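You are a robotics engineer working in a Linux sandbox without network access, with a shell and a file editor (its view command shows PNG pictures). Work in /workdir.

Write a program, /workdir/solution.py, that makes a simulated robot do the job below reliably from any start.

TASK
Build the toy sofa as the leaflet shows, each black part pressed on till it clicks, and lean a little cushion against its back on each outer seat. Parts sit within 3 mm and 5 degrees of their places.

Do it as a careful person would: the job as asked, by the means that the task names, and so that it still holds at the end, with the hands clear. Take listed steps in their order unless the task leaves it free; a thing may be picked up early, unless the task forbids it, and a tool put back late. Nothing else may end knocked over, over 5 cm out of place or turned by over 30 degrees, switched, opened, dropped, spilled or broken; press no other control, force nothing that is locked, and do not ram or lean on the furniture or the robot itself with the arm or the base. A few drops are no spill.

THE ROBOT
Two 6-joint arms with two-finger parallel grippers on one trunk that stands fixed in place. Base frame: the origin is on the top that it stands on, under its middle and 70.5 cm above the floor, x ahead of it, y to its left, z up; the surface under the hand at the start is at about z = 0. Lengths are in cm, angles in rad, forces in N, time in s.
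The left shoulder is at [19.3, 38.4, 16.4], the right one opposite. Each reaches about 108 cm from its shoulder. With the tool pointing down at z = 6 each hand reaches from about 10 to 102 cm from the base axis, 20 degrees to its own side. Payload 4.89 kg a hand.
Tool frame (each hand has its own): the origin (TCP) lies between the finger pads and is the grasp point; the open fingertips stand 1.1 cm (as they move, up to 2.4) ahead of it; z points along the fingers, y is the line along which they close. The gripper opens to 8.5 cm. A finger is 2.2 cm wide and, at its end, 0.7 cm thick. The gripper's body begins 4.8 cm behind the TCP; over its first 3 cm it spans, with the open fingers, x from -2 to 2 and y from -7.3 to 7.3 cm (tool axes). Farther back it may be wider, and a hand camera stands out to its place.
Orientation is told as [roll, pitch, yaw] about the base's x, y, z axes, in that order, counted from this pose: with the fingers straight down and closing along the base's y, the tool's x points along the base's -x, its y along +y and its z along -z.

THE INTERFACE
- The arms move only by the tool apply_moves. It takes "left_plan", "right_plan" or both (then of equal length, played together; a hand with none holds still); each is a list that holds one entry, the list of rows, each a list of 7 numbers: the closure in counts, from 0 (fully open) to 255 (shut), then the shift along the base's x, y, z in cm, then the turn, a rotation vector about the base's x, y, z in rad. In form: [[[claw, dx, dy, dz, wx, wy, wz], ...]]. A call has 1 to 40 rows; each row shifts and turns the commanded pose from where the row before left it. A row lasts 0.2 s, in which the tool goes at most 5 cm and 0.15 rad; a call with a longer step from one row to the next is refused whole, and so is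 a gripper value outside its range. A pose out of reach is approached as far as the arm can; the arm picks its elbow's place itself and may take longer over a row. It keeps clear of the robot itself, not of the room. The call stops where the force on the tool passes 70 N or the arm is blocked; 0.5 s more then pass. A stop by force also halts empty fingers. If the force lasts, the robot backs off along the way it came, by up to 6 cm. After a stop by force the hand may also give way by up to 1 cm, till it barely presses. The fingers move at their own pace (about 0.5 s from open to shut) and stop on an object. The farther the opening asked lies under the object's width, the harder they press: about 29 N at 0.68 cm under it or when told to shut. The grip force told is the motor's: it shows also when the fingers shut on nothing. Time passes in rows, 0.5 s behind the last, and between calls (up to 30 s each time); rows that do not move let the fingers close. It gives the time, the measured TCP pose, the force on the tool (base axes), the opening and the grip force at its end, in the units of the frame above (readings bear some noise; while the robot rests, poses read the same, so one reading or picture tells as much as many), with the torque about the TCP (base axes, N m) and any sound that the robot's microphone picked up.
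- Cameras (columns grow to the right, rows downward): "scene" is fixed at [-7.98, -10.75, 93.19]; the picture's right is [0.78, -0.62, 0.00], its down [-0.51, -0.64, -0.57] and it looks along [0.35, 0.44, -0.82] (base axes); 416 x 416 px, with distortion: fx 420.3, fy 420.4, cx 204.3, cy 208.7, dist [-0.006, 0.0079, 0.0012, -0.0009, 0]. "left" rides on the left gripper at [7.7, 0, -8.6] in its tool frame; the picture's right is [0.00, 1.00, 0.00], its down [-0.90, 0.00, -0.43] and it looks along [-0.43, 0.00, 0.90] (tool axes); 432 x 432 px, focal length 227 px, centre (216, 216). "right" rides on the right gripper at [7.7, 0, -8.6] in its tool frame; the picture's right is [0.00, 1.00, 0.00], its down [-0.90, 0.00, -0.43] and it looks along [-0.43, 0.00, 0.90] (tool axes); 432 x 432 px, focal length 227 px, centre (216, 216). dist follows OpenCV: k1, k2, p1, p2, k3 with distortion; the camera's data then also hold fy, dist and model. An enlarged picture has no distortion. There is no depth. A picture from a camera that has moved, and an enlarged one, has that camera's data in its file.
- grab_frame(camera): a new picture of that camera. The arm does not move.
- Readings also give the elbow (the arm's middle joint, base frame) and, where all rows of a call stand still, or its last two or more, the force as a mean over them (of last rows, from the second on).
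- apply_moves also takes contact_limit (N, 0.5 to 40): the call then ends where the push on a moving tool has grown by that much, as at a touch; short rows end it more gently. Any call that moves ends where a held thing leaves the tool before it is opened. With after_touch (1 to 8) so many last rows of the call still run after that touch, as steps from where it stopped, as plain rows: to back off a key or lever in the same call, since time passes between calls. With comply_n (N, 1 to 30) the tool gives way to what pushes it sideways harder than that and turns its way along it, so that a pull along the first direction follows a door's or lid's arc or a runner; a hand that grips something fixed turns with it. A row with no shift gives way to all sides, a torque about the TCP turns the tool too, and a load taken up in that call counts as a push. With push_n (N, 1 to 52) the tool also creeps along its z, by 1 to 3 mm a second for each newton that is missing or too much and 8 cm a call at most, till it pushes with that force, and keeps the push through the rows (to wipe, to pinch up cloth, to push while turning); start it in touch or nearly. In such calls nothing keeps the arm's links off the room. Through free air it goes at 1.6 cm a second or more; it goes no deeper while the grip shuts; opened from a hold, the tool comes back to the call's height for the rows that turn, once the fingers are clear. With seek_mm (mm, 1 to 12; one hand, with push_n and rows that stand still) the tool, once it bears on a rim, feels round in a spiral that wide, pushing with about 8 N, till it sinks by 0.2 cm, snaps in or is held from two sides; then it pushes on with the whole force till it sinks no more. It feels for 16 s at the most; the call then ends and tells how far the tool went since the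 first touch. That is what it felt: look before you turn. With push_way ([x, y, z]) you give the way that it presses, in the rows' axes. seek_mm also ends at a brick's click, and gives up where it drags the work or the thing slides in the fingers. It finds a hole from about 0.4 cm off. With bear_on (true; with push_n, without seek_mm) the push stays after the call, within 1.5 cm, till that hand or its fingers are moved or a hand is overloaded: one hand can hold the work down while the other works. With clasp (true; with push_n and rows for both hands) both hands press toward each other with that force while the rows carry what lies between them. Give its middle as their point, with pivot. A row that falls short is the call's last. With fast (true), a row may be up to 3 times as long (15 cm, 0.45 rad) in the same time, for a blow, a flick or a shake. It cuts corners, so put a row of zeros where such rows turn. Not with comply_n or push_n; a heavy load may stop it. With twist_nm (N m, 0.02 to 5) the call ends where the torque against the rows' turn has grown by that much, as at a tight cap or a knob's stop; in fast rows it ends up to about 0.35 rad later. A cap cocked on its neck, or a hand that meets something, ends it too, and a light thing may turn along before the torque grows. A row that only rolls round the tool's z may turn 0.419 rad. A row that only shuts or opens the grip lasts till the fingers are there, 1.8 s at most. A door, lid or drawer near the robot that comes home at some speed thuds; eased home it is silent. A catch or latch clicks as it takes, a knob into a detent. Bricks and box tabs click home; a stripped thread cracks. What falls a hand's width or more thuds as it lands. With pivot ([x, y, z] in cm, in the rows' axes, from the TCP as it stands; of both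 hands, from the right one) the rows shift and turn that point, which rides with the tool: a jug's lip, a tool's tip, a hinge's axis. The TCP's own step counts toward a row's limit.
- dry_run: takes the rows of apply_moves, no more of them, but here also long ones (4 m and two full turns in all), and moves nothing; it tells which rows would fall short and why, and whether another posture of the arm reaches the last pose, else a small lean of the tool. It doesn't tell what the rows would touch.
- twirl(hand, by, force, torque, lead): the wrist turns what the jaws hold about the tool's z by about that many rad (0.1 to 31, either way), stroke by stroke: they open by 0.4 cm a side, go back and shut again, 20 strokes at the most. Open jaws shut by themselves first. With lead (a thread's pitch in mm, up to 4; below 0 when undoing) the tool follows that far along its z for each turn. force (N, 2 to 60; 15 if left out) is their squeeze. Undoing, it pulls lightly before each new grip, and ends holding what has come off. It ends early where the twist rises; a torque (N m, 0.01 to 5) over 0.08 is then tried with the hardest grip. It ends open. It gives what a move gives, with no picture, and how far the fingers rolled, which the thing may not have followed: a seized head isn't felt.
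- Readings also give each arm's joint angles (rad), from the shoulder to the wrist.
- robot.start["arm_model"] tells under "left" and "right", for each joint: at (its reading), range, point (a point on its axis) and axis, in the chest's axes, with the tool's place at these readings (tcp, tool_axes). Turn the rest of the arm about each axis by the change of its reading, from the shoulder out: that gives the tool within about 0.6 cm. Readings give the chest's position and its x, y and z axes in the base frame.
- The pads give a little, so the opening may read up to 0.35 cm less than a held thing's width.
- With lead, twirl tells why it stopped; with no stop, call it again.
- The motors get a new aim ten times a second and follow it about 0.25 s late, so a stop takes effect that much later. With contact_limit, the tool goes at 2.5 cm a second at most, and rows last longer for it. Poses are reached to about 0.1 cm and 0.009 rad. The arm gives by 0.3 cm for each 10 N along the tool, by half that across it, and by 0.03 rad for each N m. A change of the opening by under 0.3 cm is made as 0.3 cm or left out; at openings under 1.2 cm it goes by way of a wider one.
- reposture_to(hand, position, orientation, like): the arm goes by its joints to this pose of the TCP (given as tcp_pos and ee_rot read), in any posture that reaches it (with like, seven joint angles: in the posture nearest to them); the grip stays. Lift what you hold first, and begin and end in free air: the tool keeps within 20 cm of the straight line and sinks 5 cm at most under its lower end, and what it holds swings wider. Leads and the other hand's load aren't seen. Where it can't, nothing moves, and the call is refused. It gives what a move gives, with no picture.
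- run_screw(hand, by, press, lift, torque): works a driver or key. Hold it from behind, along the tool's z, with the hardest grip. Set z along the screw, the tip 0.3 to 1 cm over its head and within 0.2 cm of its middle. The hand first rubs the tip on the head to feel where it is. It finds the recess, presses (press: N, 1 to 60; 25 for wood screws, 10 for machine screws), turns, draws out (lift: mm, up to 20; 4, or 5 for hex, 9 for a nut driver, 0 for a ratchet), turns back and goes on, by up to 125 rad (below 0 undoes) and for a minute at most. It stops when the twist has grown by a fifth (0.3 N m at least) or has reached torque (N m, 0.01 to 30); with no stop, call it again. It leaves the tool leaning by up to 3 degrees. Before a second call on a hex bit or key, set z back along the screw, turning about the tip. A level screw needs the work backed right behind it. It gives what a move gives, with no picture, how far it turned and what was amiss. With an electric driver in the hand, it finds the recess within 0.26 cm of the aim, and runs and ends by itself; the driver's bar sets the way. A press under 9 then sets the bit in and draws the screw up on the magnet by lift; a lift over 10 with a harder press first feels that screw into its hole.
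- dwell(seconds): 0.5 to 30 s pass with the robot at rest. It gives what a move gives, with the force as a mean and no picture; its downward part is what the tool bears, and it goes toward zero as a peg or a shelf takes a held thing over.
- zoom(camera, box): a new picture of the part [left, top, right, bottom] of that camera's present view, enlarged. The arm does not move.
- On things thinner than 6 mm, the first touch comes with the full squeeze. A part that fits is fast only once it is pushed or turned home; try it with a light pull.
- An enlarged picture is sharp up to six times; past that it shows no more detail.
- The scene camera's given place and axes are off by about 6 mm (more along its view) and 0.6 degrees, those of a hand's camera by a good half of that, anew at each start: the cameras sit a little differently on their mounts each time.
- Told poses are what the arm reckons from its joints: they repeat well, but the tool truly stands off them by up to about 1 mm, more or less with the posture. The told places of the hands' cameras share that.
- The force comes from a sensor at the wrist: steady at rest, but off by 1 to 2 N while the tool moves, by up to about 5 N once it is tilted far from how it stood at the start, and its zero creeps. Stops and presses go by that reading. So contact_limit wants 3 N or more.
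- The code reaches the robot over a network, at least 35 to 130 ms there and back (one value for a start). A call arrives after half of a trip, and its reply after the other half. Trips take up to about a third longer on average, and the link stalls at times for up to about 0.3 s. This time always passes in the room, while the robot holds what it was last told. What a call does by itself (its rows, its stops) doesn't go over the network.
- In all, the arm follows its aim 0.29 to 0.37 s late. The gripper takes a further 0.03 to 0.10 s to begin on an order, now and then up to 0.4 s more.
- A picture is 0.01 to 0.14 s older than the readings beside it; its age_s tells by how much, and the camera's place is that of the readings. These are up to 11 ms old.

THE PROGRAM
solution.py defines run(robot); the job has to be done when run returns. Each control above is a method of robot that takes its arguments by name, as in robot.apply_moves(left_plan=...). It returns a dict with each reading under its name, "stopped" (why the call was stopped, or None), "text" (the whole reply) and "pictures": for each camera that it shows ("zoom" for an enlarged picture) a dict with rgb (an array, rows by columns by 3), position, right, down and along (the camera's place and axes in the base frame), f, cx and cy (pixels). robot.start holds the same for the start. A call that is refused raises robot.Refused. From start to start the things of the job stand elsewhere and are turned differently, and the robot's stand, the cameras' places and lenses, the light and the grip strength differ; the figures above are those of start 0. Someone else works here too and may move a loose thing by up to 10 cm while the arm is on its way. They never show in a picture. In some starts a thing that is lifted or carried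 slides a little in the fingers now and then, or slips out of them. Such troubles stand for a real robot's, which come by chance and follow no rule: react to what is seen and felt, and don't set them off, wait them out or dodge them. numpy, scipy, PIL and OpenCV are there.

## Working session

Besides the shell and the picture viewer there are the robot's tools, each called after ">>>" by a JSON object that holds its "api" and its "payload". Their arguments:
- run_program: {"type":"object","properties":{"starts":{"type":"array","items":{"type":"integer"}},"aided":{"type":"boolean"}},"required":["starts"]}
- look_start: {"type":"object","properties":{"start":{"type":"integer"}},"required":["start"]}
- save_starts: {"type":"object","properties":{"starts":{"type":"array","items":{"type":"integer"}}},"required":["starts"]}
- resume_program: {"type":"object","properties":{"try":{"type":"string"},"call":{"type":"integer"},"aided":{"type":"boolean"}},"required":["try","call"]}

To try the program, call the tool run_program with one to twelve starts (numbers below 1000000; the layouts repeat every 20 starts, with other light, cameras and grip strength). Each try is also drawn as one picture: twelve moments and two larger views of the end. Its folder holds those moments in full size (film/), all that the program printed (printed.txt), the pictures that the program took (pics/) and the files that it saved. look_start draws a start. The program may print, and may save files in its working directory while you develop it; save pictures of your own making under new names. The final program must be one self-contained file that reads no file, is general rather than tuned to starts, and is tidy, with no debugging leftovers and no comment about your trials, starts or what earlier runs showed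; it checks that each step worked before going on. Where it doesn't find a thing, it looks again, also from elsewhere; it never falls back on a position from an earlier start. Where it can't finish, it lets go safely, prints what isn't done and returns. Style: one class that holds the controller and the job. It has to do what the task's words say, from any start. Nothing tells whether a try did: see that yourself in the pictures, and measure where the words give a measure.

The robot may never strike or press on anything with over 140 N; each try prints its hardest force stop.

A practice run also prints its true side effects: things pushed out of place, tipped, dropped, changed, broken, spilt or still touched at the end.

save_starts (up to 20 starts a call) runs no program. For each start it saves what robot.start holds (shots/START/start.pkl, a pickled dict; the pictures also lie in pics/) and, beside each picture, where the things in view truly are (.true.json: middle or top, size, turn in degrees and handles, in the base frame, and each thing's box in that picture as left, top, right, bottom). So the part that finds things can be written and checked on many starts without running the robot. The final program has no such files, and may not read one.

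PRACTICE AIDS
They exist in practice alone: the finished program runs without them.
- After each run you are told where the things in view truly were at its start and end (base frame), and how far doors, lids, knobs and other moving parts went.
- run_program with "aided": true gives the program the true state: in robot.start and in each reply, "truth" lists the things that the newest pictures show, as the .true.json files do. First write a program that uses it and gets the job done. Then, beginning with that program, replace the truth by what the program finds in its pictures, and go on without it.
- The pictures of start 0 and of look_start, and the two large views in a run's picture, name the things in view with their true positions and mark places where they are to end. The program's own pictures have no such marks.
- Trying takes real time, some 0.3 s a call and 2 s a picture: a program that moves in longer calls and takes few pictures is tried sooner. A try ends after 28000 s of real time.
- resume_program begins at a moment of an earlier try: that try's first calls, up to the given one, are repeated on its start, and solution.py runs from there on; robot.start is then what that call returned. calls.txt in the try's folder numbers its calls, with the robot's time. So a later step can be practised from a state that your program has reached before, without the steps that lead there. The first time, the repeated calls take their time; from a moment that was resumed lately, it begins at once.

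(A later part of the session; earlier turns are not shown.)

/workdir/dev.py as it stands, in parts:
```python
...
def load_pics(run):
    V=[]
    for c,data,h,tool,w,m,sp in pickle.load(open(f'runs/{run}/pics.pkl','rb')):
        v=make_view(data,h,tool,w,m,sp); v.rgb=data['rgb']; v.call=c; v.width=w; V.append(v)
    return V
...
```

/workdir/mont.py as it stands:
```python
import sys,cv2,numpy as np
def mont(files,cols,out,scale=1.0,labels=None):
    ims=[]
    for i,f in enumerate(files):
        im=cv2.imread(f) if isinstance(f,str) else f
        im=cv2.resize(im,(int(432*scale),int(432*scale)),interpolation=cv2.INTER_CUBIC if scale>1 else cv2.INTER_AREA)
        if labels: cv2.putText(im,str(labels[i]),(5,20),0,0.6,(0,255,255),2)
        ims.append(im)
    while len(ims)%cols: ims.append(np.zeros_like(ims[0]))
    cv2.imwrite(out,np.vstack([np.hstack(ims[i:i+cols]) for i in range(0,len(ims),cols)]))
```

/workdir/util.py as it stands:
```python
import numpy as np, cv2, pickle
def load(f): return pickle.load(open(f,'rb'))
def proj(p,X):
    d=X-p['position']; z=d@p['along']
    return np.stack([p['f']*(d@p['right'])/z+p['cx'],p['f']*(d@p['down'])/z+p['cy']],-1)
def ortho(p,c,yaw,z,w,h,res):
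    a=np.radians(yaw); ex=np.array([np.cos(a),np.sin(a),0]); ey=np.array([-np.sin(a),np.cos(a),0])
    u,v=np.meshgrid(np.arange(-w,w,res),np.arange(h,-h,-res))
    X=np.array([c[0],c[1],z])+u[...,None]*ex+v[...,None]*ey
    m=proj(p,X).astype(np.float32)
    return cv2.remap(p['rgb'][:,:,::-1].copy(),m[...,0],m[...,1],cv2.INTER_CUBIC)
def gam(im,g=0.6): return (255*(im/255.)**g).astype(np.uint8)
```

```bash
cd /workdir && cat src/c_vision.py src/z_debug.py; cat dev.py build.py ed.py show.py t8.py
```

```text
# ---------------------------------------------------------------- pictures

SPHERE_POINTS = 1.06 * unit(np.array([p for p in itertools.product((-1.0, 0, 1), repeat=3) if any(p)]))


def camera_at(tool):
    """Where a hand's camera would be with the tool at this pose."""
    axes = np.stack([[0, 1, 0], np.cross(CAMERA_ALONG, [0, 1, 0]), CAMERA_ALONG], 1)
    return Record(pose=tool @ pose(CAMERA_PLACE, axes), f=227.0, centre=np.array([215.5, 215.5]))


def project(view, points):
    local = (points - view.pose[:3, 3]) @ view.pose[:3, :3]
    return local[..., :2] / np.maximum(local[..., 2:], 0.3) * view.f + view.centre


def remount(view, mount):
    """Corrects the camera's told pose by its error on the mount: a shift and a turn in the tool's axes."""
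    axes = view.tool[:3, :3]
    view.pose = pose(view.told[:3, 3] + axes @ mount[:3], spin(axes @ mount[3:]) @ view.told[:3, :3])


def make_view(data, hand, tool, opening, mount, spheres):
    """A picture in log colours, blanked where the fingers or the given spheres of the robot are in the way."""
    image = np.log(cv2.GaussianBlur(data["rgb"].astype(np.float32), (0, 0), 0.8) + 6)
    view = Record(hand=hand, tool=tool, f=data["f"], centre=np.array([data["cx"], data["cy"]]) - 0.5,
                  told=pose(data["position"], np.stack([data["right"], data["down"], data["along"]], 1)))
    remount(view, mount)
    y, tip = opening / 2, tip_reach(opening)
    pad, knuckle = (0, y + 0.4, tip - 1.9) + CORNERS * (1.25, 0.55, 2.05), (0, y + 0.8, tip - 2.4) + CORNERS * (0.9, 0.8, 1.9)
    outer = np.vstack([(0, y + 1.7, tip - 4.7) + CORNERS * (1.6, 1.8, 1.3), (0, 5.5, -8) + CORNERS * (1.6, 1.8, 1)])
    inner = np.vstack([(0, y + 0.75, tip - 5) + CORNERS * (2.1, 0.85, 0.9), (0, 1.6, -8) + CORNERS * (2.1, 0.8, 0.5)])
    shapes = [carry(tool, shape * (1, side, 1)) for side in (-1, 1)
              for shape in (pad, knuckle, outer, inner, (0, 2, -6.5) + CORNERS * (2.1, 2, 1.7))]
    hidden = np.zeros(image.shape[:2], np.uint8)
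    for points in shapes + [ball[:3] + ball[3] * SPHERE_POINTS for ball in spheres]:
        points = points[(points - view.pose[:3, 3]) @ view.pose[:3, 2] > 0.5]
        if len(points) > 2:
            cv2.fillConvexPoly(hidden, cv2.convexHull(project(view, points).clip(-2e4, 2e4).astype(np.int32)), 1)
    image[hidden > 0] = np.nan
    view.image = image
    shown = image[::6, ::6][hidden[::6, ::6] == 0].reshape(-1, 3)
    warmth = shown[:, 0] - shown[:, 2]
    view.table = np.median(shown[warmth >= np.median(warmth)], 0) if len(shown) else np.zeros(3)
    return view


def colours(view, points):
    """Log colours at points; NaN where they are not in sight."""
    pixels = project(view, points).astype(np.float32)
    flat = pixels.reshape(len(pixels), -1, 2)
    found = [cv2.remap(view.image, flat[k:k + 30000], None, cv2.INTER_LINEAR, borderValue=(np.nan,) * 3)
             for k in range(0, len(flat), 30000)]
    return np.vstack(found).reshape(*pixels.shape[:-1], 3)


def skin_outline(skin, eye, count=44):
    rays, sight = skin - eye, unit(skin.mean(0) - eye)
    across = unit(np.cross(sight, np.eye(3)[np.abs(sight).argmin()]))
    flat = rays @ np.c_[across, np.cross(sight, across)] / (rays @ sight)[:, None]
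    order = cv2.convexHull(flat.astype(np.float32), returnPoints=False)[:, 0]
    order = np.r_[order, order[0]]
    lengths = np.r_[0, np.cumsum(np.linalg.norm(np.diff(flat[order], axis=0), axis=1))]
    stations = (np.arange(count) + 0.5) / count * lengths[-1]
    points = np.stack([np.interp(stations, lengths, skin[order, k]) for k in range(3)], 1)
    ways = np.diff(skin[order], axis=0)[np.searchsorted(lengths, stations) - 1]
    return points, unit(np.cross(ways, points - eye)), np.ones(count)


def outline(kind, place, eye):
    """Points of a thing's outline as seen from the eye, and for each the way outward and how much it counts."""
    if kind.skin is not None:
        return skin_outline(carry(place, kind.skin), eye)
    toward = unit(carry(inverse(place), eye) - kind.seeds)
    across = toward - (toward * kind.ways).sum(1, keepdims=True) * kind.ways
    share = kind.finish.grazing / (np.linalg.norm(across, axis=1, keepdims=True) + 1e-9)
    across = unit(across)
    normals = share * across + np.sqrt(np.maximum(1 - share ** 2, 0)) * np.cross(kind.ways, across)
    seen = (share[:, 0] < 1) & (normals * kind.signs >= 0).all(1)
    on_corner = kind.signs.all(1, keepdims=True)
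    outward = np.where(on_corner, normals - kind.finish.grazing * toward, np.cross(kind.ways, toward))
    worth = np.where((toward * kind.signs).max(1) < 2 * kind.finish.grazing, 0.2, 1.0)
    return carry(place, (kind.seeds + kind.radius * normals)[seen]), unit(outward[seen]) @ place[:3, :3].T, worth[seen]


def in_line_with(eye, points, bodies):
    """Which lines of sight through the points pass through one of the bodies, (kind, pose) each."""
    hit = np.zeros(len(points), bool)
    for kind, place in bodies:
        origin, rays = carry(inverse(place), eye), (points - eye) @ place[:3, :3] + 1e-9
        near, far = (-kind.half - origin) / rays, (kind.half - origin) / rays
        hit |= np.minimum(near, far).max(1) < np.maximum(near, far).min(1)
    return hit


def bodies_of(things):
    return [(kind, thing.pose @ seat) for thing in things for kind, seat in members(thing) if kind.finish is not WOOD]


def visible_edges(thing, place, eye, others=(), details=False):
    """For each member of a thing at this place: its finish, and the edges that no other part hides or adjoins."""
    bodies = [(kind, place @ seat) for kind, seat in members(thing)]
    edges = []
    for body in bodies:
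        kind, at = body
        points, outward, worth = outline(kind, at, eye)
        if details and kind.lines is not None:
            marks = carry(at, kind.lines[0])
            points, worth = np.vstack([points, marks]), np.r_[worth, np.ones(len(marks))]
            outward = np.vstack([outward, unit(np.cross(kind.lines[1] @ at[:3, :3].T, eye - marks))])
        rest = [other for other in bodies if other is not body and other[0].finish is not WOOD] + list(others)
        clear = ~(in_line_with(eye, points + 0.2 * outward, rest) | in_line_with(eye, points - 0.2 * outward, rest))
        if clear.any():
            edges.append((kind.finish, points[clear], outward[clear], worth[clear]))
    return edges


# ---------------------------------------------------------------- finding things

def contrast(finish, step):
    """From about -0.3 to 1: how much a step in colour, outward, looks like the outline of this finish."""
    cues = step @ finish.cues.T.astype(np.float32)
    gaudy = np.abs(step[..., 0] - step[..., 2]) + 2 * np.abs(step[..., 1] - 0.65 * step[..., 0] - 0.35 * step[..., 2])
    return np.clip(np.minimum(np.minimum(cues[..., 0], cues[..., 1]), 4.6 - 4 * gaudy), -0.3, 1)


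def sweep(thing, views, spots, yaws, others=(), probe=None):
    """Tries a thing's outline at the spots (x, y), turned by the yaws; gives the best (score, pose) of each tile."""
    found = []
    tiles = np.floor(spots / 9) @ [1, 1000]
    for tile in np.unique(tiles):
        here = spots[tiles == tile]
        middle = np.r_[here.mean(0), 0]
        shifts = (np.c_[here, np.zeros(len(here))] - middle).astype(np.float32)[:, None]
        around = middle + thing.pose[2, 3] * UP + ring(0, thing.kind.half.max())[0]
        sight = [np.isfinite(colours(view, around)[:, 0]).mean() * unit(view.pose[:3, 3] - middle)[2] ** 2
                 for view in views]
        chosen = [views[k] for k in np.argsort(sight)[::-1][:3] if sight[k] > 0.1]
        best = (0.0, None)
        for yaw in yaws if chosen else ():
            place = flat_pose(*middle, yaw) @ pose(thing.pose[2, 3] * UP, thing.pose[:3, :3])
            total, count, most = np.zeros(len(here)), np.zeros(len(here)), 1
            for view in chosen:
                edges = visible_edges(thing, place, view.pose[:3, 3], others)
                wide = probe or max(0.3, 2.6 * np.linalg.norm(view.pose[:3, 3] - middle) / view.f)
                most = max(most, sum(worth[::2].sum() for *_, worth in edges))
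                for finish, points, outward, worth in edges:
                    steps = (-0.22, 0.35, -0.8) if thing.kind.rim else (-wide, wide)
                    inner, *outer = (colours(view, (points + step * outward)[::2].astype(np.float32) + shifts)
                                     for step in steps)
                    values = np.min([contrast(finish, colour - inner) for colour in outer], 0)
                    total += np.nan_to_num(values) @ worth[::2]
                    count += np.isfinite(values) @ worth[::2]
            scores = total / np.maximum(count, 0.8 * most)
            if scores.max() > best[0]:
                best = (scores.max(), shifted(place, shifts[scores.argmax(), 0]))
        if best[1] is not None:
            found.append(best)
    return sorted(found, key=lambda entry: -entry[0])


def grid(low, high, step):
    return np.stack(np.meshgrid(*(np.arange(a, b, step) for a, b in zip(low, high))), -1).reshape(-1, 2)


def likeness(finish, views, points):
    """How much the points have the colour of this finish, as a mean over the views that show them."""
    values = np.array([contrast(finish, view.table - colours(view, points)) for view in views])
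    return np.nansum(values, 0) / np.maximum(np.isfinite(values).sum(0), 1)


def shown(views, points):
    return np.any([np.isfinite(colours(view, points)[..., 0]) for view in views], 0)


def find_parts(views, spots, kinds, others=(), floor=0.0):
    """Candidates for loose parts of these kinds at the spots."""
    found = []
    for kind in kinds:
        for axis in PARTS[kind.name].axes:
            thing = make_thing(kind, shifted(resting(kind, axis), floor * UP))
            length, width = sorted(np.delete(kind.half, axis))[::-1]
            level = thing.pose[2, 3] + (kind.half[axis] - 0.3) * (kind.finish is BLACK)
            points = np.c_[spots, np.full(len(spots), level)]
            for offsets in (np.zeros((1, 3)), ring(0, max(width - 0.7, 0.1), 6)[0]):
                if len(points):
                    points = points[likeness(kind.finish, views, points[:, None] + offsets).mean(1) > kind.finish.least]
            yaws = np.arange(0, np.pi / 2 if length == width else np.pi, min(0.5 / length, 0.2))
            found += [make_thing(kind, place, score) for score, place in sweep(thing, views, points[:, :2], yaws, others)]
    return found


def rank(thing):
    """A candidate's score, raised for a large part, since a small one also fits into its end."""
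    penalty = PARTS[thing.kind.name].axes.get(np.abs(thing.pose[2, :3]).argmax(), 0)
    return thing.score + 0.015 * thing.kind.half.sum() - penalty


def overlap(a, b):
    """Whether two parts would fill the same room."""
    return any(box_distance(carry(p.pose, box_spheres(p.kind.half, 0.6)[:, :3]), [(q.pose, q.kind.half)]).min() < 0
               for p, q in ((a, b), (b, a)))


# ---------------------------------------------------------------- measuring things

def find_edges(view, finish, points, outward, reach):
    """For each point the offset of the likeliest edge within reach, and a weight that is 0 where there is none."""
    eye = view.pose[:3, 3]
    pixel = np.linalg.norm(points - eye, axis=1).mean() / view.f
    step = max(pixel / 2, reach / 30)
    offsets = np.arange(-np.ceil(reach / step) - 3, np.ceil(reach / step) + 4) * step
    along = unit(np.cross(outward, eye - points))[:, None] * max(pixel, 0.04 if finish is WOOD else 0.08)
    lines = points[:, None] + offsets[:, None] * outward[:, None]
    profile = sum(colours(view, lines + k * along) for k in (-1, 0, 1)) / 3
    rise = profile[:, 4:] - profile[:, :-4]
    slope = np.linalg.norm(rise, axis=2) if finish.edge is None else rise @ finish.edge
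    seen = np.isfinite(slope[:, slope.shape[1] // 2])
    slope = np.nan_to_num(slope)
    before, peak, after, offsets = slope[:, :-2], slope[:, 1:-1], slope[:, 2:], offsets[3:-3]
    merit = peak * (peak >= before) * (peak > after) * np.exp(-(offsets / (reach + step)) ** 2)
    row, best = np.arange(len(points)), merit.argmax(1)
    before, peak, after = before[row, best], peak[row, best], after[row, best]
    fine = np.clip(0.5 * (after - before) / np.maximum(2 * peak - before - after, 1e-6), -0.5, 0.5)
    weight = np.clip(peak / 0.12, 0, 1) * (merit.max(1) > 0.025) * min(1.0, 0.035 / pixel)
    return offsets[best] + step * fine, weight * seen, seen, pixel


def fit(thing, views, slack, others=(), reach=0.6, axes=None, mount=None):
    """Fits a thing's edges to the views, and a given camera mount with it.

    slack says how far the pose may be off: three shifts and three turns along `axes` (the base's if None).
    Gives the pose, the share of the edges in sight that agree with it, and how uncertain its six values are.
    """
    place, axes = thing.pose, np.eye(3) if axes is None else axes
    stiffness = 1 / np.r_[slack, [0.4] * 3 + [0.012] * 3 if mount is not None else [1e-6] * 6] ** 2
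    moved = np.r_[np.zeros(6), np.zeros(6) if mount is None else mount]
    for span in (reach, reach * 0.6, reach * 0.35, 0.15, 0.12):
        rows, misses, weights, limits, in_sight = [np.zeros((0, 12))], [[]], [[]], [[]], [[]]
        for view in views:
            eye, tool_axes = view.pose[:3, 3], view.tool[:3, :3]
            for finish, points, outward, worth in visible_edges(thing, place, eye, others, details=True):
                miss, weight, seen, pixel = find_edges(view, finish, points, outward, span)
                rows.append(np.hstack([outward @ axes, np.cross(points - place[:3, 3], outward) @ axes,
                                       -outward @ tool_axes, -np.cross(points - eye, outward) @ tool_axes]))
                misses.append(miss)
                weights.append(weight * worth)
                limits.append(np.full(len(miss), max(span / 4, pixel * 0.6)))
                in_sight.append(seen * worth)
        rows, misses, weights, limits = np.vstack(rows), np.hstack(misses), np.hstack(weights), np.hstack(limits)
        change = np.zeros(12)
        for _ in range(6):
            trust = weights / (1 + ((misses - rows @ change) / limits) ** 2) / (3 * limits) ** 2
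            information = rows.T @ (rows * trust[:, None]) + np.diag(stiffness)
            change = np.linalg.solve(information, rows.T @ (trust * misses) - stiffness * moved)
        moved += change
        place = pose(place[:3, 3] + axes @ change[:3], spin(axes @ change[3:6]) @ place[:3, :3])
        if mount is not None:
            mount[:] = moved[6:]
            for view in views:
                remount(view, mount)
    agreeing, in_sight = (np.abs(misses - rows @ change) < 2.5 * limits) & (weights > 0), np.hstack(in_sight)
    return Record(pose=place, count=in_sight.sum(), share=in_sight @ agreeing / max(in_sight.sum(), 20),
                  doubt=np.sqrt(np.diag(np.linalg.inv(information)))[:6])


def levelled(place):
    """The pose turned by the least angle that sets one of its axes upright, and that angle."""
    axis = np.abs(place[2, :3]).argmax()
    turn = np.cross(place[:3, axis] * np.sign(place[2, axis]), UP)
    angle = np.arcsin(min(np.linalg.norm(turn), 1))
    return pose(place[:3, 3], spin(unit(turn) * angle) @ place[:3, :3]), angle


def settle(thing, views, others, floor, doubt):
    """Measures a loose part and scores it anew. Unless it plainly leans, it lies flat on a floor of about that level."""
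    free = fit(thing, views, (1, 1, 0.5, 0.1, 0.1, 0.2), others)
    flat, lean = levelled(free.pose)
    flat[2, 3] = floor + height_of(thing.kind, flat[:3, :3])
    result = fit(make_thing(thing.kind, flat), views, (0.5, 0.5, doubt, 1e-3, 1e-3, 0.1), others, reach=0.4)
    odd = free.share > result.share + 0.12 and (lean > 0.12 or free.pose[2, 3] > flat[2, 3] + 0.7)
    result = free if odd else result
    thing.pose = result.pose
    scores = sweep(thing, views, thing.pose[None, :2, 3], [0.0], others)
    thing.score = (result.share + (scores[0][0] if scores else 0)) / 2 - 0.1 * odd


def own_turns(kind, loosely=0.0):
    """The quarter turns that leave a part's box as it is."""
    return [turn for turn in QUARTER_TURNS if np.abs(np.abs(turn) @ kind.half - kind.half).max() <= loosely]


def marks_shown(kind, place, view, others):
    """Up to 1: how plainly the view shows the pale seam on the part's top or the holes in its underside."""
    eye = view.pose[:3, 3]
    facing = unit(eye - place[:3, 3]) @ place[:3, 2]
    if facing > 0.25 and kind.seams is not None:
        points, ways = kind.seams
        offsets = np.linspace(-0.45, 0.45, 19)
        across = carry(place, points[:, None] + offsets[:, None] * np.cross(ways, UP)[:, None])
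        tone = colours(view, across) @ BLACK.edge
        ridge = (tone[:, 4:-4] - np.maximum(tone[:, :-8], tone[:, 8:])).max(1)
        return np.nan_to_num(np.clip((ridge - 0.08) / 0.2, 0, 1))[~in_line_with(eye, across[:, 9], others)].sum() / len(points)
    if facing < -0.25 and kind.holes:
        depths = []
        for x, y, radius in kind.holes:
            centres = np.array([x, y, -kind.half[2]]) + np.vstack([[0, 0, 0], ring(0, 0.2, 6)[0]])
            brightness = colours(view, carry(place, centres[:, None] + np.vstack([[0, 0, 0], ring(0, radius + 0.25, 8)[0]])))
            depths.append((np.sort(brightness[:, 1:, 0], 1)[:, 1] - brightness[:, 0, 0]).max())
        return np.nan_to_num(np.clip((np.array(depths) - 0.2) / 0.25, -0.3, 1)).mean()
    return 0.0


def right_way_up(thing, views, others):
    """The part's pose with its z toward its top, and how plainly the views show that; in doubt it is upright."""
    choices = [thing.pose @ pose(rotation=turn) for turn in own_turns(thing.kind, 0.15)]
    proofs = [sum(marks_shown(thing.kind, place, view, others) for view in views) for place in choices]
    best = np.argmax([proof + 0.2 * place[2, 2] for proof, place in zip(proofs, choices)])
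    return choices[best], proofs[best]
import pickle, traceback, os, time  #DBG
np.set_printoptions(precision=2, suppress=True, linewidth=200, legacy="1.25")  #DBG
_D = Record(log=None, pics=[], calls=0, b=None, strict=False)  #DBG
def log(*a):  #DBG
    if _D.log: print("[%d %.0fs]" % (_D.calls, _D.b.now.get("t", 0)), *[round(float(x), 3) if isinstance(x, (float, np.floating)) else x for x in a], file=_D.log, flush=True)  #DBG
def trace(b, hand, reply, options):  #DBG
    if reply["stopped"] and "contact_limit" not in options or reply.get("heard"): log("  >", str(reply["stopped"])[:110], reply.get("heard"))  #DBG
def keep_picture(*a):  #DBG
    _D.pics.append((_D.calls,) + tuple(np.array(x) if isinstance(x, np.ndarray) else x for x in a))  #DBG
def state_of(b):  #DBG
    t = lambda x: (x.kind.name, x.pose, x.score)  #DBG
    return dict(opening=dict(b.opening), mount={h: m.copy() for h, m in b.mount.items()}, frame=t(b.frame), riders=[(t(r), s) for r, s in b.frame.riders], trays=[t(x) for x in b.trays], loose=[t(x) for x in b.loose], zone=b.zone, left_end=b.left_end)  #DBG
def restore(b, s):  #DBG
    K = {k.name: k for k in (FRAME, SEAT, ARM, BACK, ROLL, CUSHION, LONG_TRAY, WIDE_TRAY)}  #DBG
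    t = lambda x: make_thing(K[x[0]], x[1], x[2])  #DBG
    b.opening, b.mount, b.frame, b.trays, b.loose, b.zone, b.left_end = s["opening"], s["mount"], t(s["frame"]), [t(x) for x in s["trays"]], [t(x) for x in s["loose"]], s["zone"], s["left_end"]  #DBG
    b.frame.riders = [(t(r), p) for r, p in s["riders"]]  #DBG
def checkpoint(b, name):  #DBG
    log("=====", name); pickle.dump(state_of(b), open("state_%d.pkl" % _D.calls, "wb"))  #DBG
class Counting:  #DBG
    def __init__(self, robot): self._r = robot; self.start = robot.start; self.Refused = robot.Refused  #DBG
    def __getattr__(self, name):  #DBG
        f = getattr(self._r, name)  #DBG
        def g(**k):  #DBG
            _D.calls += 1; return f(**k)  #DBG
        return g  #DBG
def debug_run(robot):  #DBG
    b = _D.b = SofaBuilder(Counting(robot)); _D.log = open("log.txt", "w"); _D.pics = []; _D.calls = 0; t0 = time.process_time()  #DBG
    try:  #DBG
        if RESUME:  #DBG
            restore(b, pickle.loads(RESUME[1])); _D.calls = RESUME[0]  #DBG
            b.now.update(robot.dwell(seconds=0.5))  #DBG
            resumed(b)  #DBG
        else: b.build()  #DBG
    except Exception:  #DBG
        log(traceback.format_exc()); print(traceback.format_exc()[-400:])  #DBG
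    log("end; cpu", time.process_time() - t0, "pics", len(_D.pics))  #DBG
    pickle.dump(_D.pics, open("pics.pkl", "wb")); _D.log.close()  #DBG
def resumed(b):  #DBG
    for name, kind, seats in STEPS[len(b.frame.riders):]:  #DBG
        checkpoint(b, name); assert b.do_step(kind, seats)  #DBG
RESUME = None  #DBG
import pickle,time,sys,glob
for f in sorted(glob.glob('src/*.py')):
    if 'e_job' in f: continue
    exec(compile(open(f).read()+(open('src/e_job.py').read() if 'd_motion' in f else ''),f,'exec'))
np.set_printoptions(precision=2,suppress=True,linewidth=170)
from mont import mont
from util import gam
KIND={'seat':SEAT,'arm':ARM,'back':BACK,'roll':ROLL,'cushion':CUSHION,'frame':FRAME,'seats':LONG_TRAY,'arms':WIDE_TRAY}
def true_thing(t):
    k=KIND.get(t['name'].split()[-1])
    if k is None or 'centre' not in t: return None
    c=np.array(t['centre'],float); y=np.radians(t['yaw'])
    if k is FRAME: P=flat_pose(c[0],c[1],1.6,y)
    elif k is LONG_TRAY: P=flat_pose(c[0],c[1],1.4,y+np.pi/2)
    elif k is WIDE_TRAY: P=flat_pose(c[0],c[1],1.2,y)
    elif k is BACK: P=flat_pose(c[0],c[1],c[2]-.4,y)
    elif k is ARM and t['tilt']>45: P=flat_pose(*c,y)@pose((0,0,0),spin([0,np.pi/2,0]))
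    else: P=flat_pose(*c,y)
    return make_thing(k,P)
def load(n,mounts=None):
    d=pickle.load(open(f'data/{n}.pkl','rb')); V=[]
    for s in d['shots']:
        v=make_view(s['data'],s['hand'],s['tool'],s['width'],np.zeros(6) if mounts is None else mounts[s['hand']],s['spheres']); v.tag=s['tag']; v.rgb=s['data']['rgb']; V.append(v)
    return V,[x for x in map(true_thing,d['truth']) if x is not None]
def draw(v,things,scale=1,others=()):
    im=gam(v.rgb[:,:,::-1].copy(),.65); im[np.isnan(v.image[...,0])]//=2
    im=cv2.resize(im,None,fx=scale,fy=scale,interpolation=cv2.INTER_CUBIC)
    for t in things:
        for _,P,*_ in visible_edges(t,t.pose,v.pose[:3,3],others,True):
            for u in project(v,P):
                if np.abs(u).max()<2000: cv2.circle(im,tuple(np.round((u+.5)*scale-.5).astype(int).tolist()),1 if scale>1 or v.f>300 else 0,(0,0,255),-1)
    return im
def yaw_err(a,b):
    R=a[:3,:3].T@b[:3,:3]; return min(apart(pose((0,0,0),R@Q),np.eye(4))[1] for Q in QUARTER_TURNS)
class Stub:
    Refused=ValueError
    def __init__(s): s.start={}
def offline(n):
    b=SofaBuilder(Stub()); d=pickle.load(open(f'data/{n}.pkl','rb')); T=[x for x in map(true_thing,d['truth']) if x is not None]
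    for h,y in (('left',35),('right',-35)):
        q=joints_for(h,facing_down((31,y,45))); b.now[h+'_joint angles']=np.insert(q,2,0); b.now[h+'_tcp_pos']=[31,y,45]; b.now[h+'_ee_rot']=[0,0,0]; b.now[h+'_grip_width']=8.5
    b.frame=[t for t in T if t.kind is FRAME][0]; b.trays=[t for t in T if t.kind.rim]; b.loose=[t for t in T if t.kind.finish is not WOOD]
    b.left_end=max(42,max(carry(t.pose,CORNERS*t.kind.half)[:,1].max() for t in b.trays)); b.mark_zone(); return b
def load_pics(run):
    V=[]
    for c,data,h,tool,w,m,sp in pickle.load(open(f'runs/{run}/pics.pkl','rb')):
        v=make_view(data,h,tool,w,m,sp); v.rgb=data['rgb']; v.call=c; v.width=w; V.append(v)
    return V
def show(run,lo,hi,name='v/a.png',cols=4,size=400):
    V=[v for v in load_pics(run) if lo<=v.call<=hi]; ims=[]
    for v in V:
        im=cv2.resize(gam(v.rgb[:,:,::-1].copy(),.65),(size,size),interpolation=cv2.INTER_AREA); cv2.putText(im,'%d %s'%(v.call,v.hand),(4,16),0,.55,(0,0,255),1); ims.append(im)
    while len(ims)%cols: ims.append(ims[0]*0)
    cv2.imwrite(name,np.vstack([np.hstack(ims[k:k+cols]) for k in range(0,len(ims),cols)])); return V
def from_state(run,call):
    b=offline(0); restore(b,pickle.load(open(f'runs/{run}/state_{call}.pkl','rb'))); return b
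import sys,glob,re
src=''.join(open(f).read() for f in sorted(glob.glob('src/*.py')))
a=sys.argv[1:]
if a[:1]==['final']:
    src=''.join(l for l in src.splitlines(True) if '#DBG' not in l)
elif a:   # try-dir call [extra file]
    src+='RESUME = (%s, %r)\n'%(a[1],open(glob.glob(f'runs/{a[0]}/state_{a[1]}.pkl')[0],'rb').read())
    if a[2:]: src+=open(a[2]).read()
compile(src,'solution.py','exec'); open('solution.py','w').write(src); print(len(src.splitlines()),'lines')
def sub(f,*pairs):
    s=open(f).read()
    for a,b in zip(pairs[::2],pairs[1::2]):
        assert s.count(a)==1,(f,a,s.count(a)); s=s.replace(a,b)
    open(f,'w').write(s)
def between(f,a,b,new):
    s=open(f).read(); i=s.index(a); j=s.index(b,i); open(f,'w').write(s[:i]+new+s[j:])
A,B,C,G,D,J,Z=['src/'+n+'.py' for n in ('a_geom','b_things','c_vision','c_wgrasp','d_motion','e_job','z_debug')]
exec(open('dev.py').read())
show(sys.argv[1],int(sys.argv[2]),int(sys.argv[3]),cols=int(sys.argv[4]) if sys.argv[4:] else 4)
exec(open('dev.py').read())
for n in map(int,sys.argv[1:]):
    b=offline(n); out=[]; t0=time.time()
    for name,kind,seats in STEPS:
        part=b.candidates(kind)[0]; s=name[0]+kind.name[:2]+':'
        for leg in range(4):
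            targets=[b.frame.pose@x for x in seats]; p=next(b.plans(part,targets),None)
            if p is None: s+='NONE'; seat=seats[0]; break
            s+='%s%.0f/%.0f(%.1f)'%(p.hand[0].upper(),np.degrees(tilt_of(part.pose@p.grasp)),np.degrees(tilt_of(p.target@p.grasp)),p.cost)
            k=[i for i,t in enumerate(targets) if t is p.target]
            if k: seat=seats[k[0]]; break
            part.pose=p.target
        b.loose=[t for t in b.loose if t is not part]; b.frame.riders.append((part,seat)); out.append(s)
    print(n,'%.0fs'%(time.time()-t0),*out,flush=True)
```

View /workdir/start0/pics/000_scene.png

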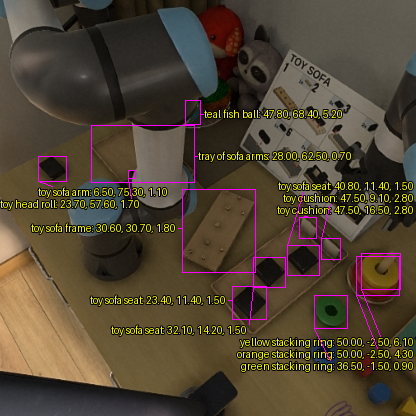

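```bash
cd /workdir && ls; ls v | head -80; ls runs; cat runs/013_start4/log.txt | tail -50; ls runs/013_start4 runs/013_start4/film
```

```text
build.py
collect.py
data
dev.py
ed.py
lib0.py
meas.py
mont.py
pics
runs
shots
show.py
solution.py
src
start0
t1.py
t10.py
t2.py
t3.py
t4.py
t5.py
t6.py
t7.py
t8.py
t9.py
util.py
v
x1.py
x2.py
a.png
b.png
m0.png
m1.png
m2.png
m3.png
m4.png
o1.txt
o2.txt
002_start18
003_start18
004_start18
005_start0
005_start2
006_start1
006_start10
006_start3
006_start4
006_start5
006_start6
006_start7
006_start8
006_start9
007_start11
007_start12
007_start13
007_start14
007_start15
007_start16
007_start17
007_start18
007_start19
008_start4
009_start4
010_start4
011_start4
012_start4
013_start4
[224 406s] inspected back [33.25 27.15  3.8 ] top [-0.  0.  1.] x [ 0.22 -0.98  0.  ] proof 0.0 score 0.999
[226 411s] plan right cost 1.676 width 2.2 grasp [-0.    0.    2.07] [ 0.  0. -1.] tilts 0.0 0.0 to [38.62 -4.32  5.7 ]
[227 411s] hover 93.4 0.944 [ 0.02  0.08 -0.01] 0.208
[230 417s] gripped 2.2 39.7 [0.4, -0.5, -0.6] [-0.01  0.02  0.03]
[234 424s] check frame 267.4 0.87 [-0.27 -0.03 -0.  ] 0.072 [0.04 0.03 0.  ]
[237 426s] in hand 29.6 [0.9, 0.9] [-0.03  0.03 -0.01] [0.34 0.55 0.37] [0.13 0.06 0.1  0.02 0.03 0.01] 2.2
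[238 426s] check frame 116.0 0.97 [ 0.24 -0.04 -0.  ] 0.281 [0.03 0.04 0.01]
[240 430s] lowered [-0.06 -0.01  1.07] [-0.4, -0.2, -0.8] stopped in row 7 (right hand): the force on the tool changed by as much as was asked; the commanded pose now lies on the row's line, as far along as the tool got
[241 434s]   > stopped in row 4 (right hand): it sank and bears again, or is held from two sides; the commanded pose is now t snap
[241 434s] seek [-0.2  -0.07 -0.04] ['the right tool went since the first touch: [-0.1, 0.0, -1.04]']
[243 437s] ===== head roll
[246 441s] stock [27.99 24.05] he2(28.1,24.1,1.7)0.89 cu2(47.3,-17.3,2.8)0.87 cu2(47.3,-24.7,2.8)0.85
[252 450s] inspected head roll [28.06 24.13  1.7 ] top [0. 0. 1.] x [ 1.  -0.1 -0. ] proof 0.0 score 0.893
[254 455s] plan right cost 1.963 width 2.2 grasp [-0.    0.    1.67] [ 0.  0. -1.] tilts 0.0 0.0 to [38.6  -4.38 10.2 ]
[255 455s] hover 41.0 1.0 [-0.09  0.03 -0.  ] 0.321
[258 460s] gripped 2.2 39.4 [0.0, -1.2, 1.7] [0.1  0.   0.05]
[262 466s] check frame 190.8 0.91 [-0.11 -0.01 -0.01] 0.119 [0.05 0.03 0.  ]
[265 468s] in hand 3.2 [0.11, 0.13] [0.04 0.01 0.03] [ 0.01 -0.01 -0.03] [0.12 0.07 0.13 0.02 0.05 0.02] 2.2
[266 468s] check frame 164.6 0.9 [ 0.12  0.02 -0.01] 0.099 [0.03 0.03 0.  ]
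[268 473s] lowered [-0.03 -0.    0.79] [0.3, -0.1, -0.4] stopped in row 9 (right hand): the force on the tool changed by as much as was asked; the commanded pose now lies on the row's line, as far along as the tool got
[269 477s]   > stopped in row 4 (right hand): it sank and bears again, or is held from two sides; the commanded pose is now t snap
[269 477s] seek [-0.09 -0.07  0.01] ['the right tool went since the first touch: [-0.06, -0.05, -0.77]']
[271 481s] ===== left cushion
[274 483s] stock [ 47.25 -17.26] cu2(47.2,-17.3,2.8)1.00 cu2(47.3,-24.7,2.8)0.85
[274 483s] inspected cushion [ 47.19 -17.28   2.8 ] top [-0.  0.  1.] x [ 0.01 -1.    0.  ] proof 0.0 score 0.996
[278 494s] plan left cost 4.037 width 4.6 grasp [ 0.   -1.36  2.36] [ 0.    0.5  -0.87] tilts 0.524 0.224 to [32.3  -4.85  6.82]
[279 494s] hover 44.0 0.955 [-0.22 -0.03 -0.02] 0.153
[282 500s] gripped 4.6 34.6 [-2.5, 1.3, 0.4] [-0.01 -0.05  0.02]
[286 505s] check frame 245.6 0.91 [-0.21  0.02 -0.01] 0.117 [0.04 0.03 0.  ]
[289 508s] in hand 11.0 [0.55, 0.55] [ 0.07 -0.    0.07] [-0.12 -0.43  0.13] [0.11 0.08 0.12 0.02 0.05 0.02] 4.6
[290 508s] check frame 116.0 0.84 [ 0.04  0.01 -0.  ] 0.035 [0.03 0.03 0.01]
[292 513s] lowered [-0.04  0.05 -0.18] [-0.9, 0.7, 0.6] stopped in row 12 (left hand): the force on the tool changed by as much as was asked; the commanded pose now lies on the row's line, as far along as the tool got
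[294 517s] ===== right cushion
[299 526s] stock [ 47.34 -24.67] cu2(47.3,-24.7,2.8)1.00
[299 526s] inspected cushion [ 47.31 -24.72   2.8 ] top [ 0. -0.  1.] x [ 0.01 -1.   -0.  ] proof 0.0 score 1.0
[299 526s] MISHAP no way was found to take the cushion
[299 526s] Traceback (most recent call last):
  File "solution.py", line 1590, in debug_run
    resumed(b)  #DBG
    ~~~~~~~^^^
  File "solution.py", line 1598, in resumed
    checkpoint(b, name); assert b.do_step(kind, seats)  #DBG
                                ~~~~~~~~~^^^^^^^^^^^^^
  File "solution.py", line 1524, in do_step
    plan = self.take(part, targets)
  File "solution.py", line 1349, in take
    raise RuntimeError(f"no way was found to take the {part.kind.name}")
RuntimeError: no way was found to take the cushion

[299 526s] end; cpu 7.44 pics 18
runs/013_start4:
calls.txt
film
film.png
log.txt
pics
pics.pkl
printed.txt
solution.py
state_219.pkl
state_243.pkl
state_271.pkl
state_294.pkl

runs/013_start4/film:
00_364s.png
01_386s.png
02_386s.png
03_406s.png
04_428s.png
05_428s.png
06_451s.png
07_451s.png
08_477s.png
09_502s.png
10_502s.png
11_526s.png
```

```bash
cd /workdir && cat > t11.py <<'E'
exec(open('dev.py').read())
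V=load_pics('013_start4')
ims=[cv2.resize(gam(v.rgb[:,:,::-1].copy(),.65),(500,500),interpolation=cv2.INTER_CUBIC) for v in V[-6:]]
cv2.imwrite('v/a.png',np.vstack([np.hstack(ims[:3]),np.hstack(ims[3:])]))
E
python3 t11.py; cat runs/013_start4/printed.txt | tail -5; ls shots shots/4 shots/4/pics 2>/dev/null | head -50
```

```text
    plan = self.take(part, targets)
  File "solution.py", line 1349, in take
    raise RuntimeError(f"no way was found to take the {part.kind.name}")
RuntimeError: no way was found to take the cushion

shots:
0
1
10
11
12
13
14
15
16
17
18
19
2
3
4
5
6
7
8
9

shots/4:
pics
start.pkl

shots/4/pics:
000_left.json
000_left.png
000_left.true.json
000_right.json
000_right.png
000_right.true.json
000_scene.json
000_scene.png
000_scene.true.json
```

View /workdir/runs/013_start4/film.png

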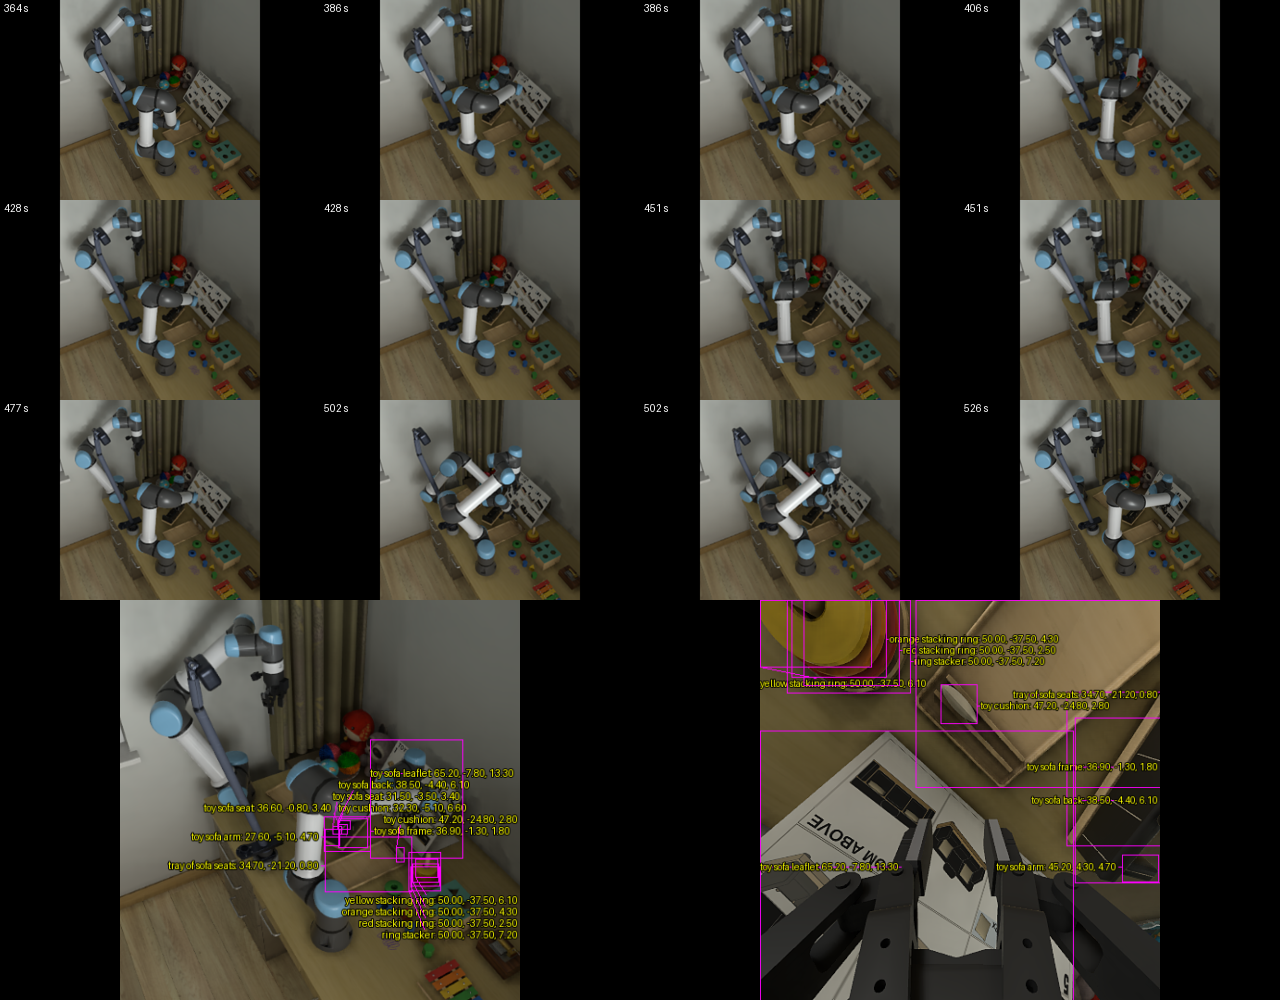

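```bash
cd /workdir && ls runs/002_start18/pics runs/003_start18/pics runs/004_start18/pics pics 2>/dev/null | grep png | tr '\n' ' '; cat runs/002_start18/solution.py | head -60
```

```text
000_left.png 000_right.png 000_scene.png 003_zoom.png 004_zoom.png 005_zoom.png 006_zoom.png 007_zoom.png 010_zoom.png 011_right.png 013_zoom.png 015_zoom.png 020_zoom.png 022_zoom.png 025_zoom.png 000_left.png 000_right.png 000_scene.png 006_zoom.png 008_zoom.png 011_zoom.png 013_zoom.png 016_zoom.png 019_zoom.png 021_zoom.png 024_zoom.png 026_zoom.png 029_zoom.png 033_zoom.png 035_zoom.png 037_zoom.png 040_zoom.png 042_zoom.png 044_zoom.png 046_zoom.png 049_zoom.png 000_left.png 000_right.png 000_scene.png 006_right.png 011_right.png 012_zoom.png 022_right.png 026_right.png 031_right.png 032_zoom.png 040_right.png 044_right.png 049_right.png 050_zoom.png 058_right.png import numpy as np, cv2, pickle
from scipy.spatial.transform import Rotation as Rot
R0=np.diag([-1.,1,-1])
def Rof(rpy): return Rot.from_euler('xyz',rpy).as_matrix()@R0
def rpy(R): return Rot.from_matrix(R@R0).as_euler('xyz')
class X:
    def __init__(s,robot):
        s.r=robot; s.st=dict(robot.start); s.claw={'left':0,'right':0}; s.n=0
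    def pose(s,h): return np.array(s.st[h+'_tcp_pos'],float),Rof(s.st[h+'_ee_rot'])
    def go(s,h,p,R=None,claw=None,step=4.5,**kw):
        p0,Ra=s.pose(h)
        if R is None: R=Ra
        if claw is not None: s.claw[h]=claw
        d=np.array(p,float)-p0; w=Rot.from_matrix(R@Ra.T).as_rotvec()
        n=int(max(1,np.ceil(np.linalg.norm(d)/step),np.ceil(np.linalg.norm(w)/.14)))
        rows=[[s.claw[h],*map(float,d/n),*map(float,w/n)]]*n
        for i in range(0,n,40):
            o=s.r.apply_moves(**{h+'_plan':[rows[i:i+40]]},**kw); s.st.update(o)
        print('go',h,np.round(p,2),'->',s.st[h+'_tcp_pos'],s.st[h+'_ee_rot'],o['stopped'],list(o.get('pictures',{})))
        return o
    def save(s,pic,name):
        cv2.imwrite(name+'.png',pic['rgb'][:,:,::-1]); pickle.dump(pic,open(name+'.pkl','wb'))
    def zoom(s,c,box,name):
        o=s.r.zoom(camera=c,box=[float(b) for b in box]); pic=o['pictures']['zoom']; s.save(pic,name); return pic
    def grab(s,c,name):
        o=s.r.grab_frame(camera=c); pic=o['pictures'][c]; s.save(pic,name); return pic
    def look_at(s,h,pt,dist,rp,name,half=4):
        R=Rof(rp); al=R@np.array([-.4305,0,.9026])
        p=np.array(pt)-al*dist-R@np.array([7.7,0,-8.6])
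        s.go(h,p,R)
        k=half/dist*226.6
        return s.zoom(h,[216-k,216-k,216+k,216+k],name)
def run(robot):
    x=X(robot)
    for t in robot.start['truth']: print(t)
    o=x.go('right',[45,-15,36],Rof([0,0,0])); print(o['text'])
    o=x.go('right',[45,-30,36],Rof([0,0,0]))
    x.zoom('scene',[195,10,385,200],'leaf')
    x.zoom('scene',[200,20,290,110],'leaf1')
    x.zoom('scene',[280,25,375,120],'leaf2')
    x.zoom('scene',[190,80,280,170],'leaf3')
    x.zoom('scene',[270,85,365,180],'leaf4')
    x.look_at('right',[36.4,5.5,2],28,[0,.44,0],'frame',13)
    x.grab('right','frame_full')
    x.look_at('right',[32.4,-12.8,2],22,[0,0,0],'seat',5)
    x.look_at('right',[47.4,-16.5,2],22,[0,0,0],'cush',8)
    x.go('right',[45,-30,36],Rof([0,0,0]))
    x.go('left',[35,25,30],Rof([0,0,0]))
    x.look_at('left',[34.8,30.7,4],28,[0,0,0],'back',13)
    x.look_at('left',[28,32.9,2],22,[0,0,0],'roll',4)
    x.look_at('left',[22.8,29.5,2],22,[0,0,0],'arm1',5)
```

View /workdir/v/a.png

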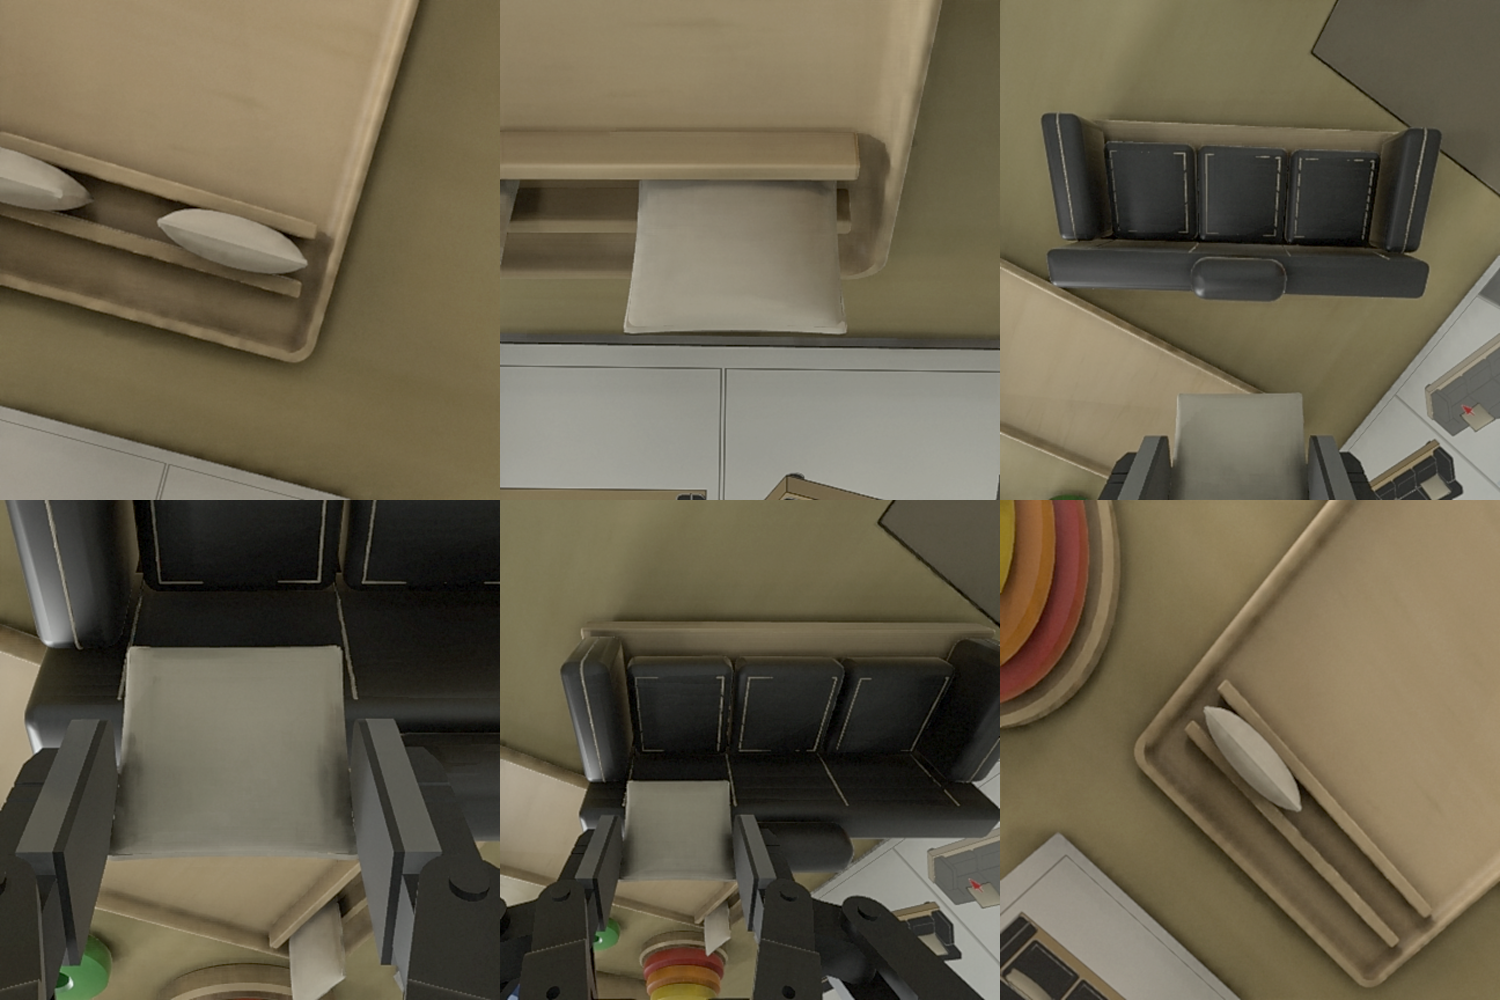

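```bash
cd /workdir && python3 - <<'E'
import cv2,numpy as np
from util import gam
ims=[cv2.resize(gam(cv2.imread(f'runs/002_start18/pics/00{k}_zoom.png'),.7),(700,700),interpolation=cv2.INTER_CUBIC) for k in (3,6,7)]
cv2.imwrite('v/b.png',np.hstack(ims))
E
```

```text
(no output)
```

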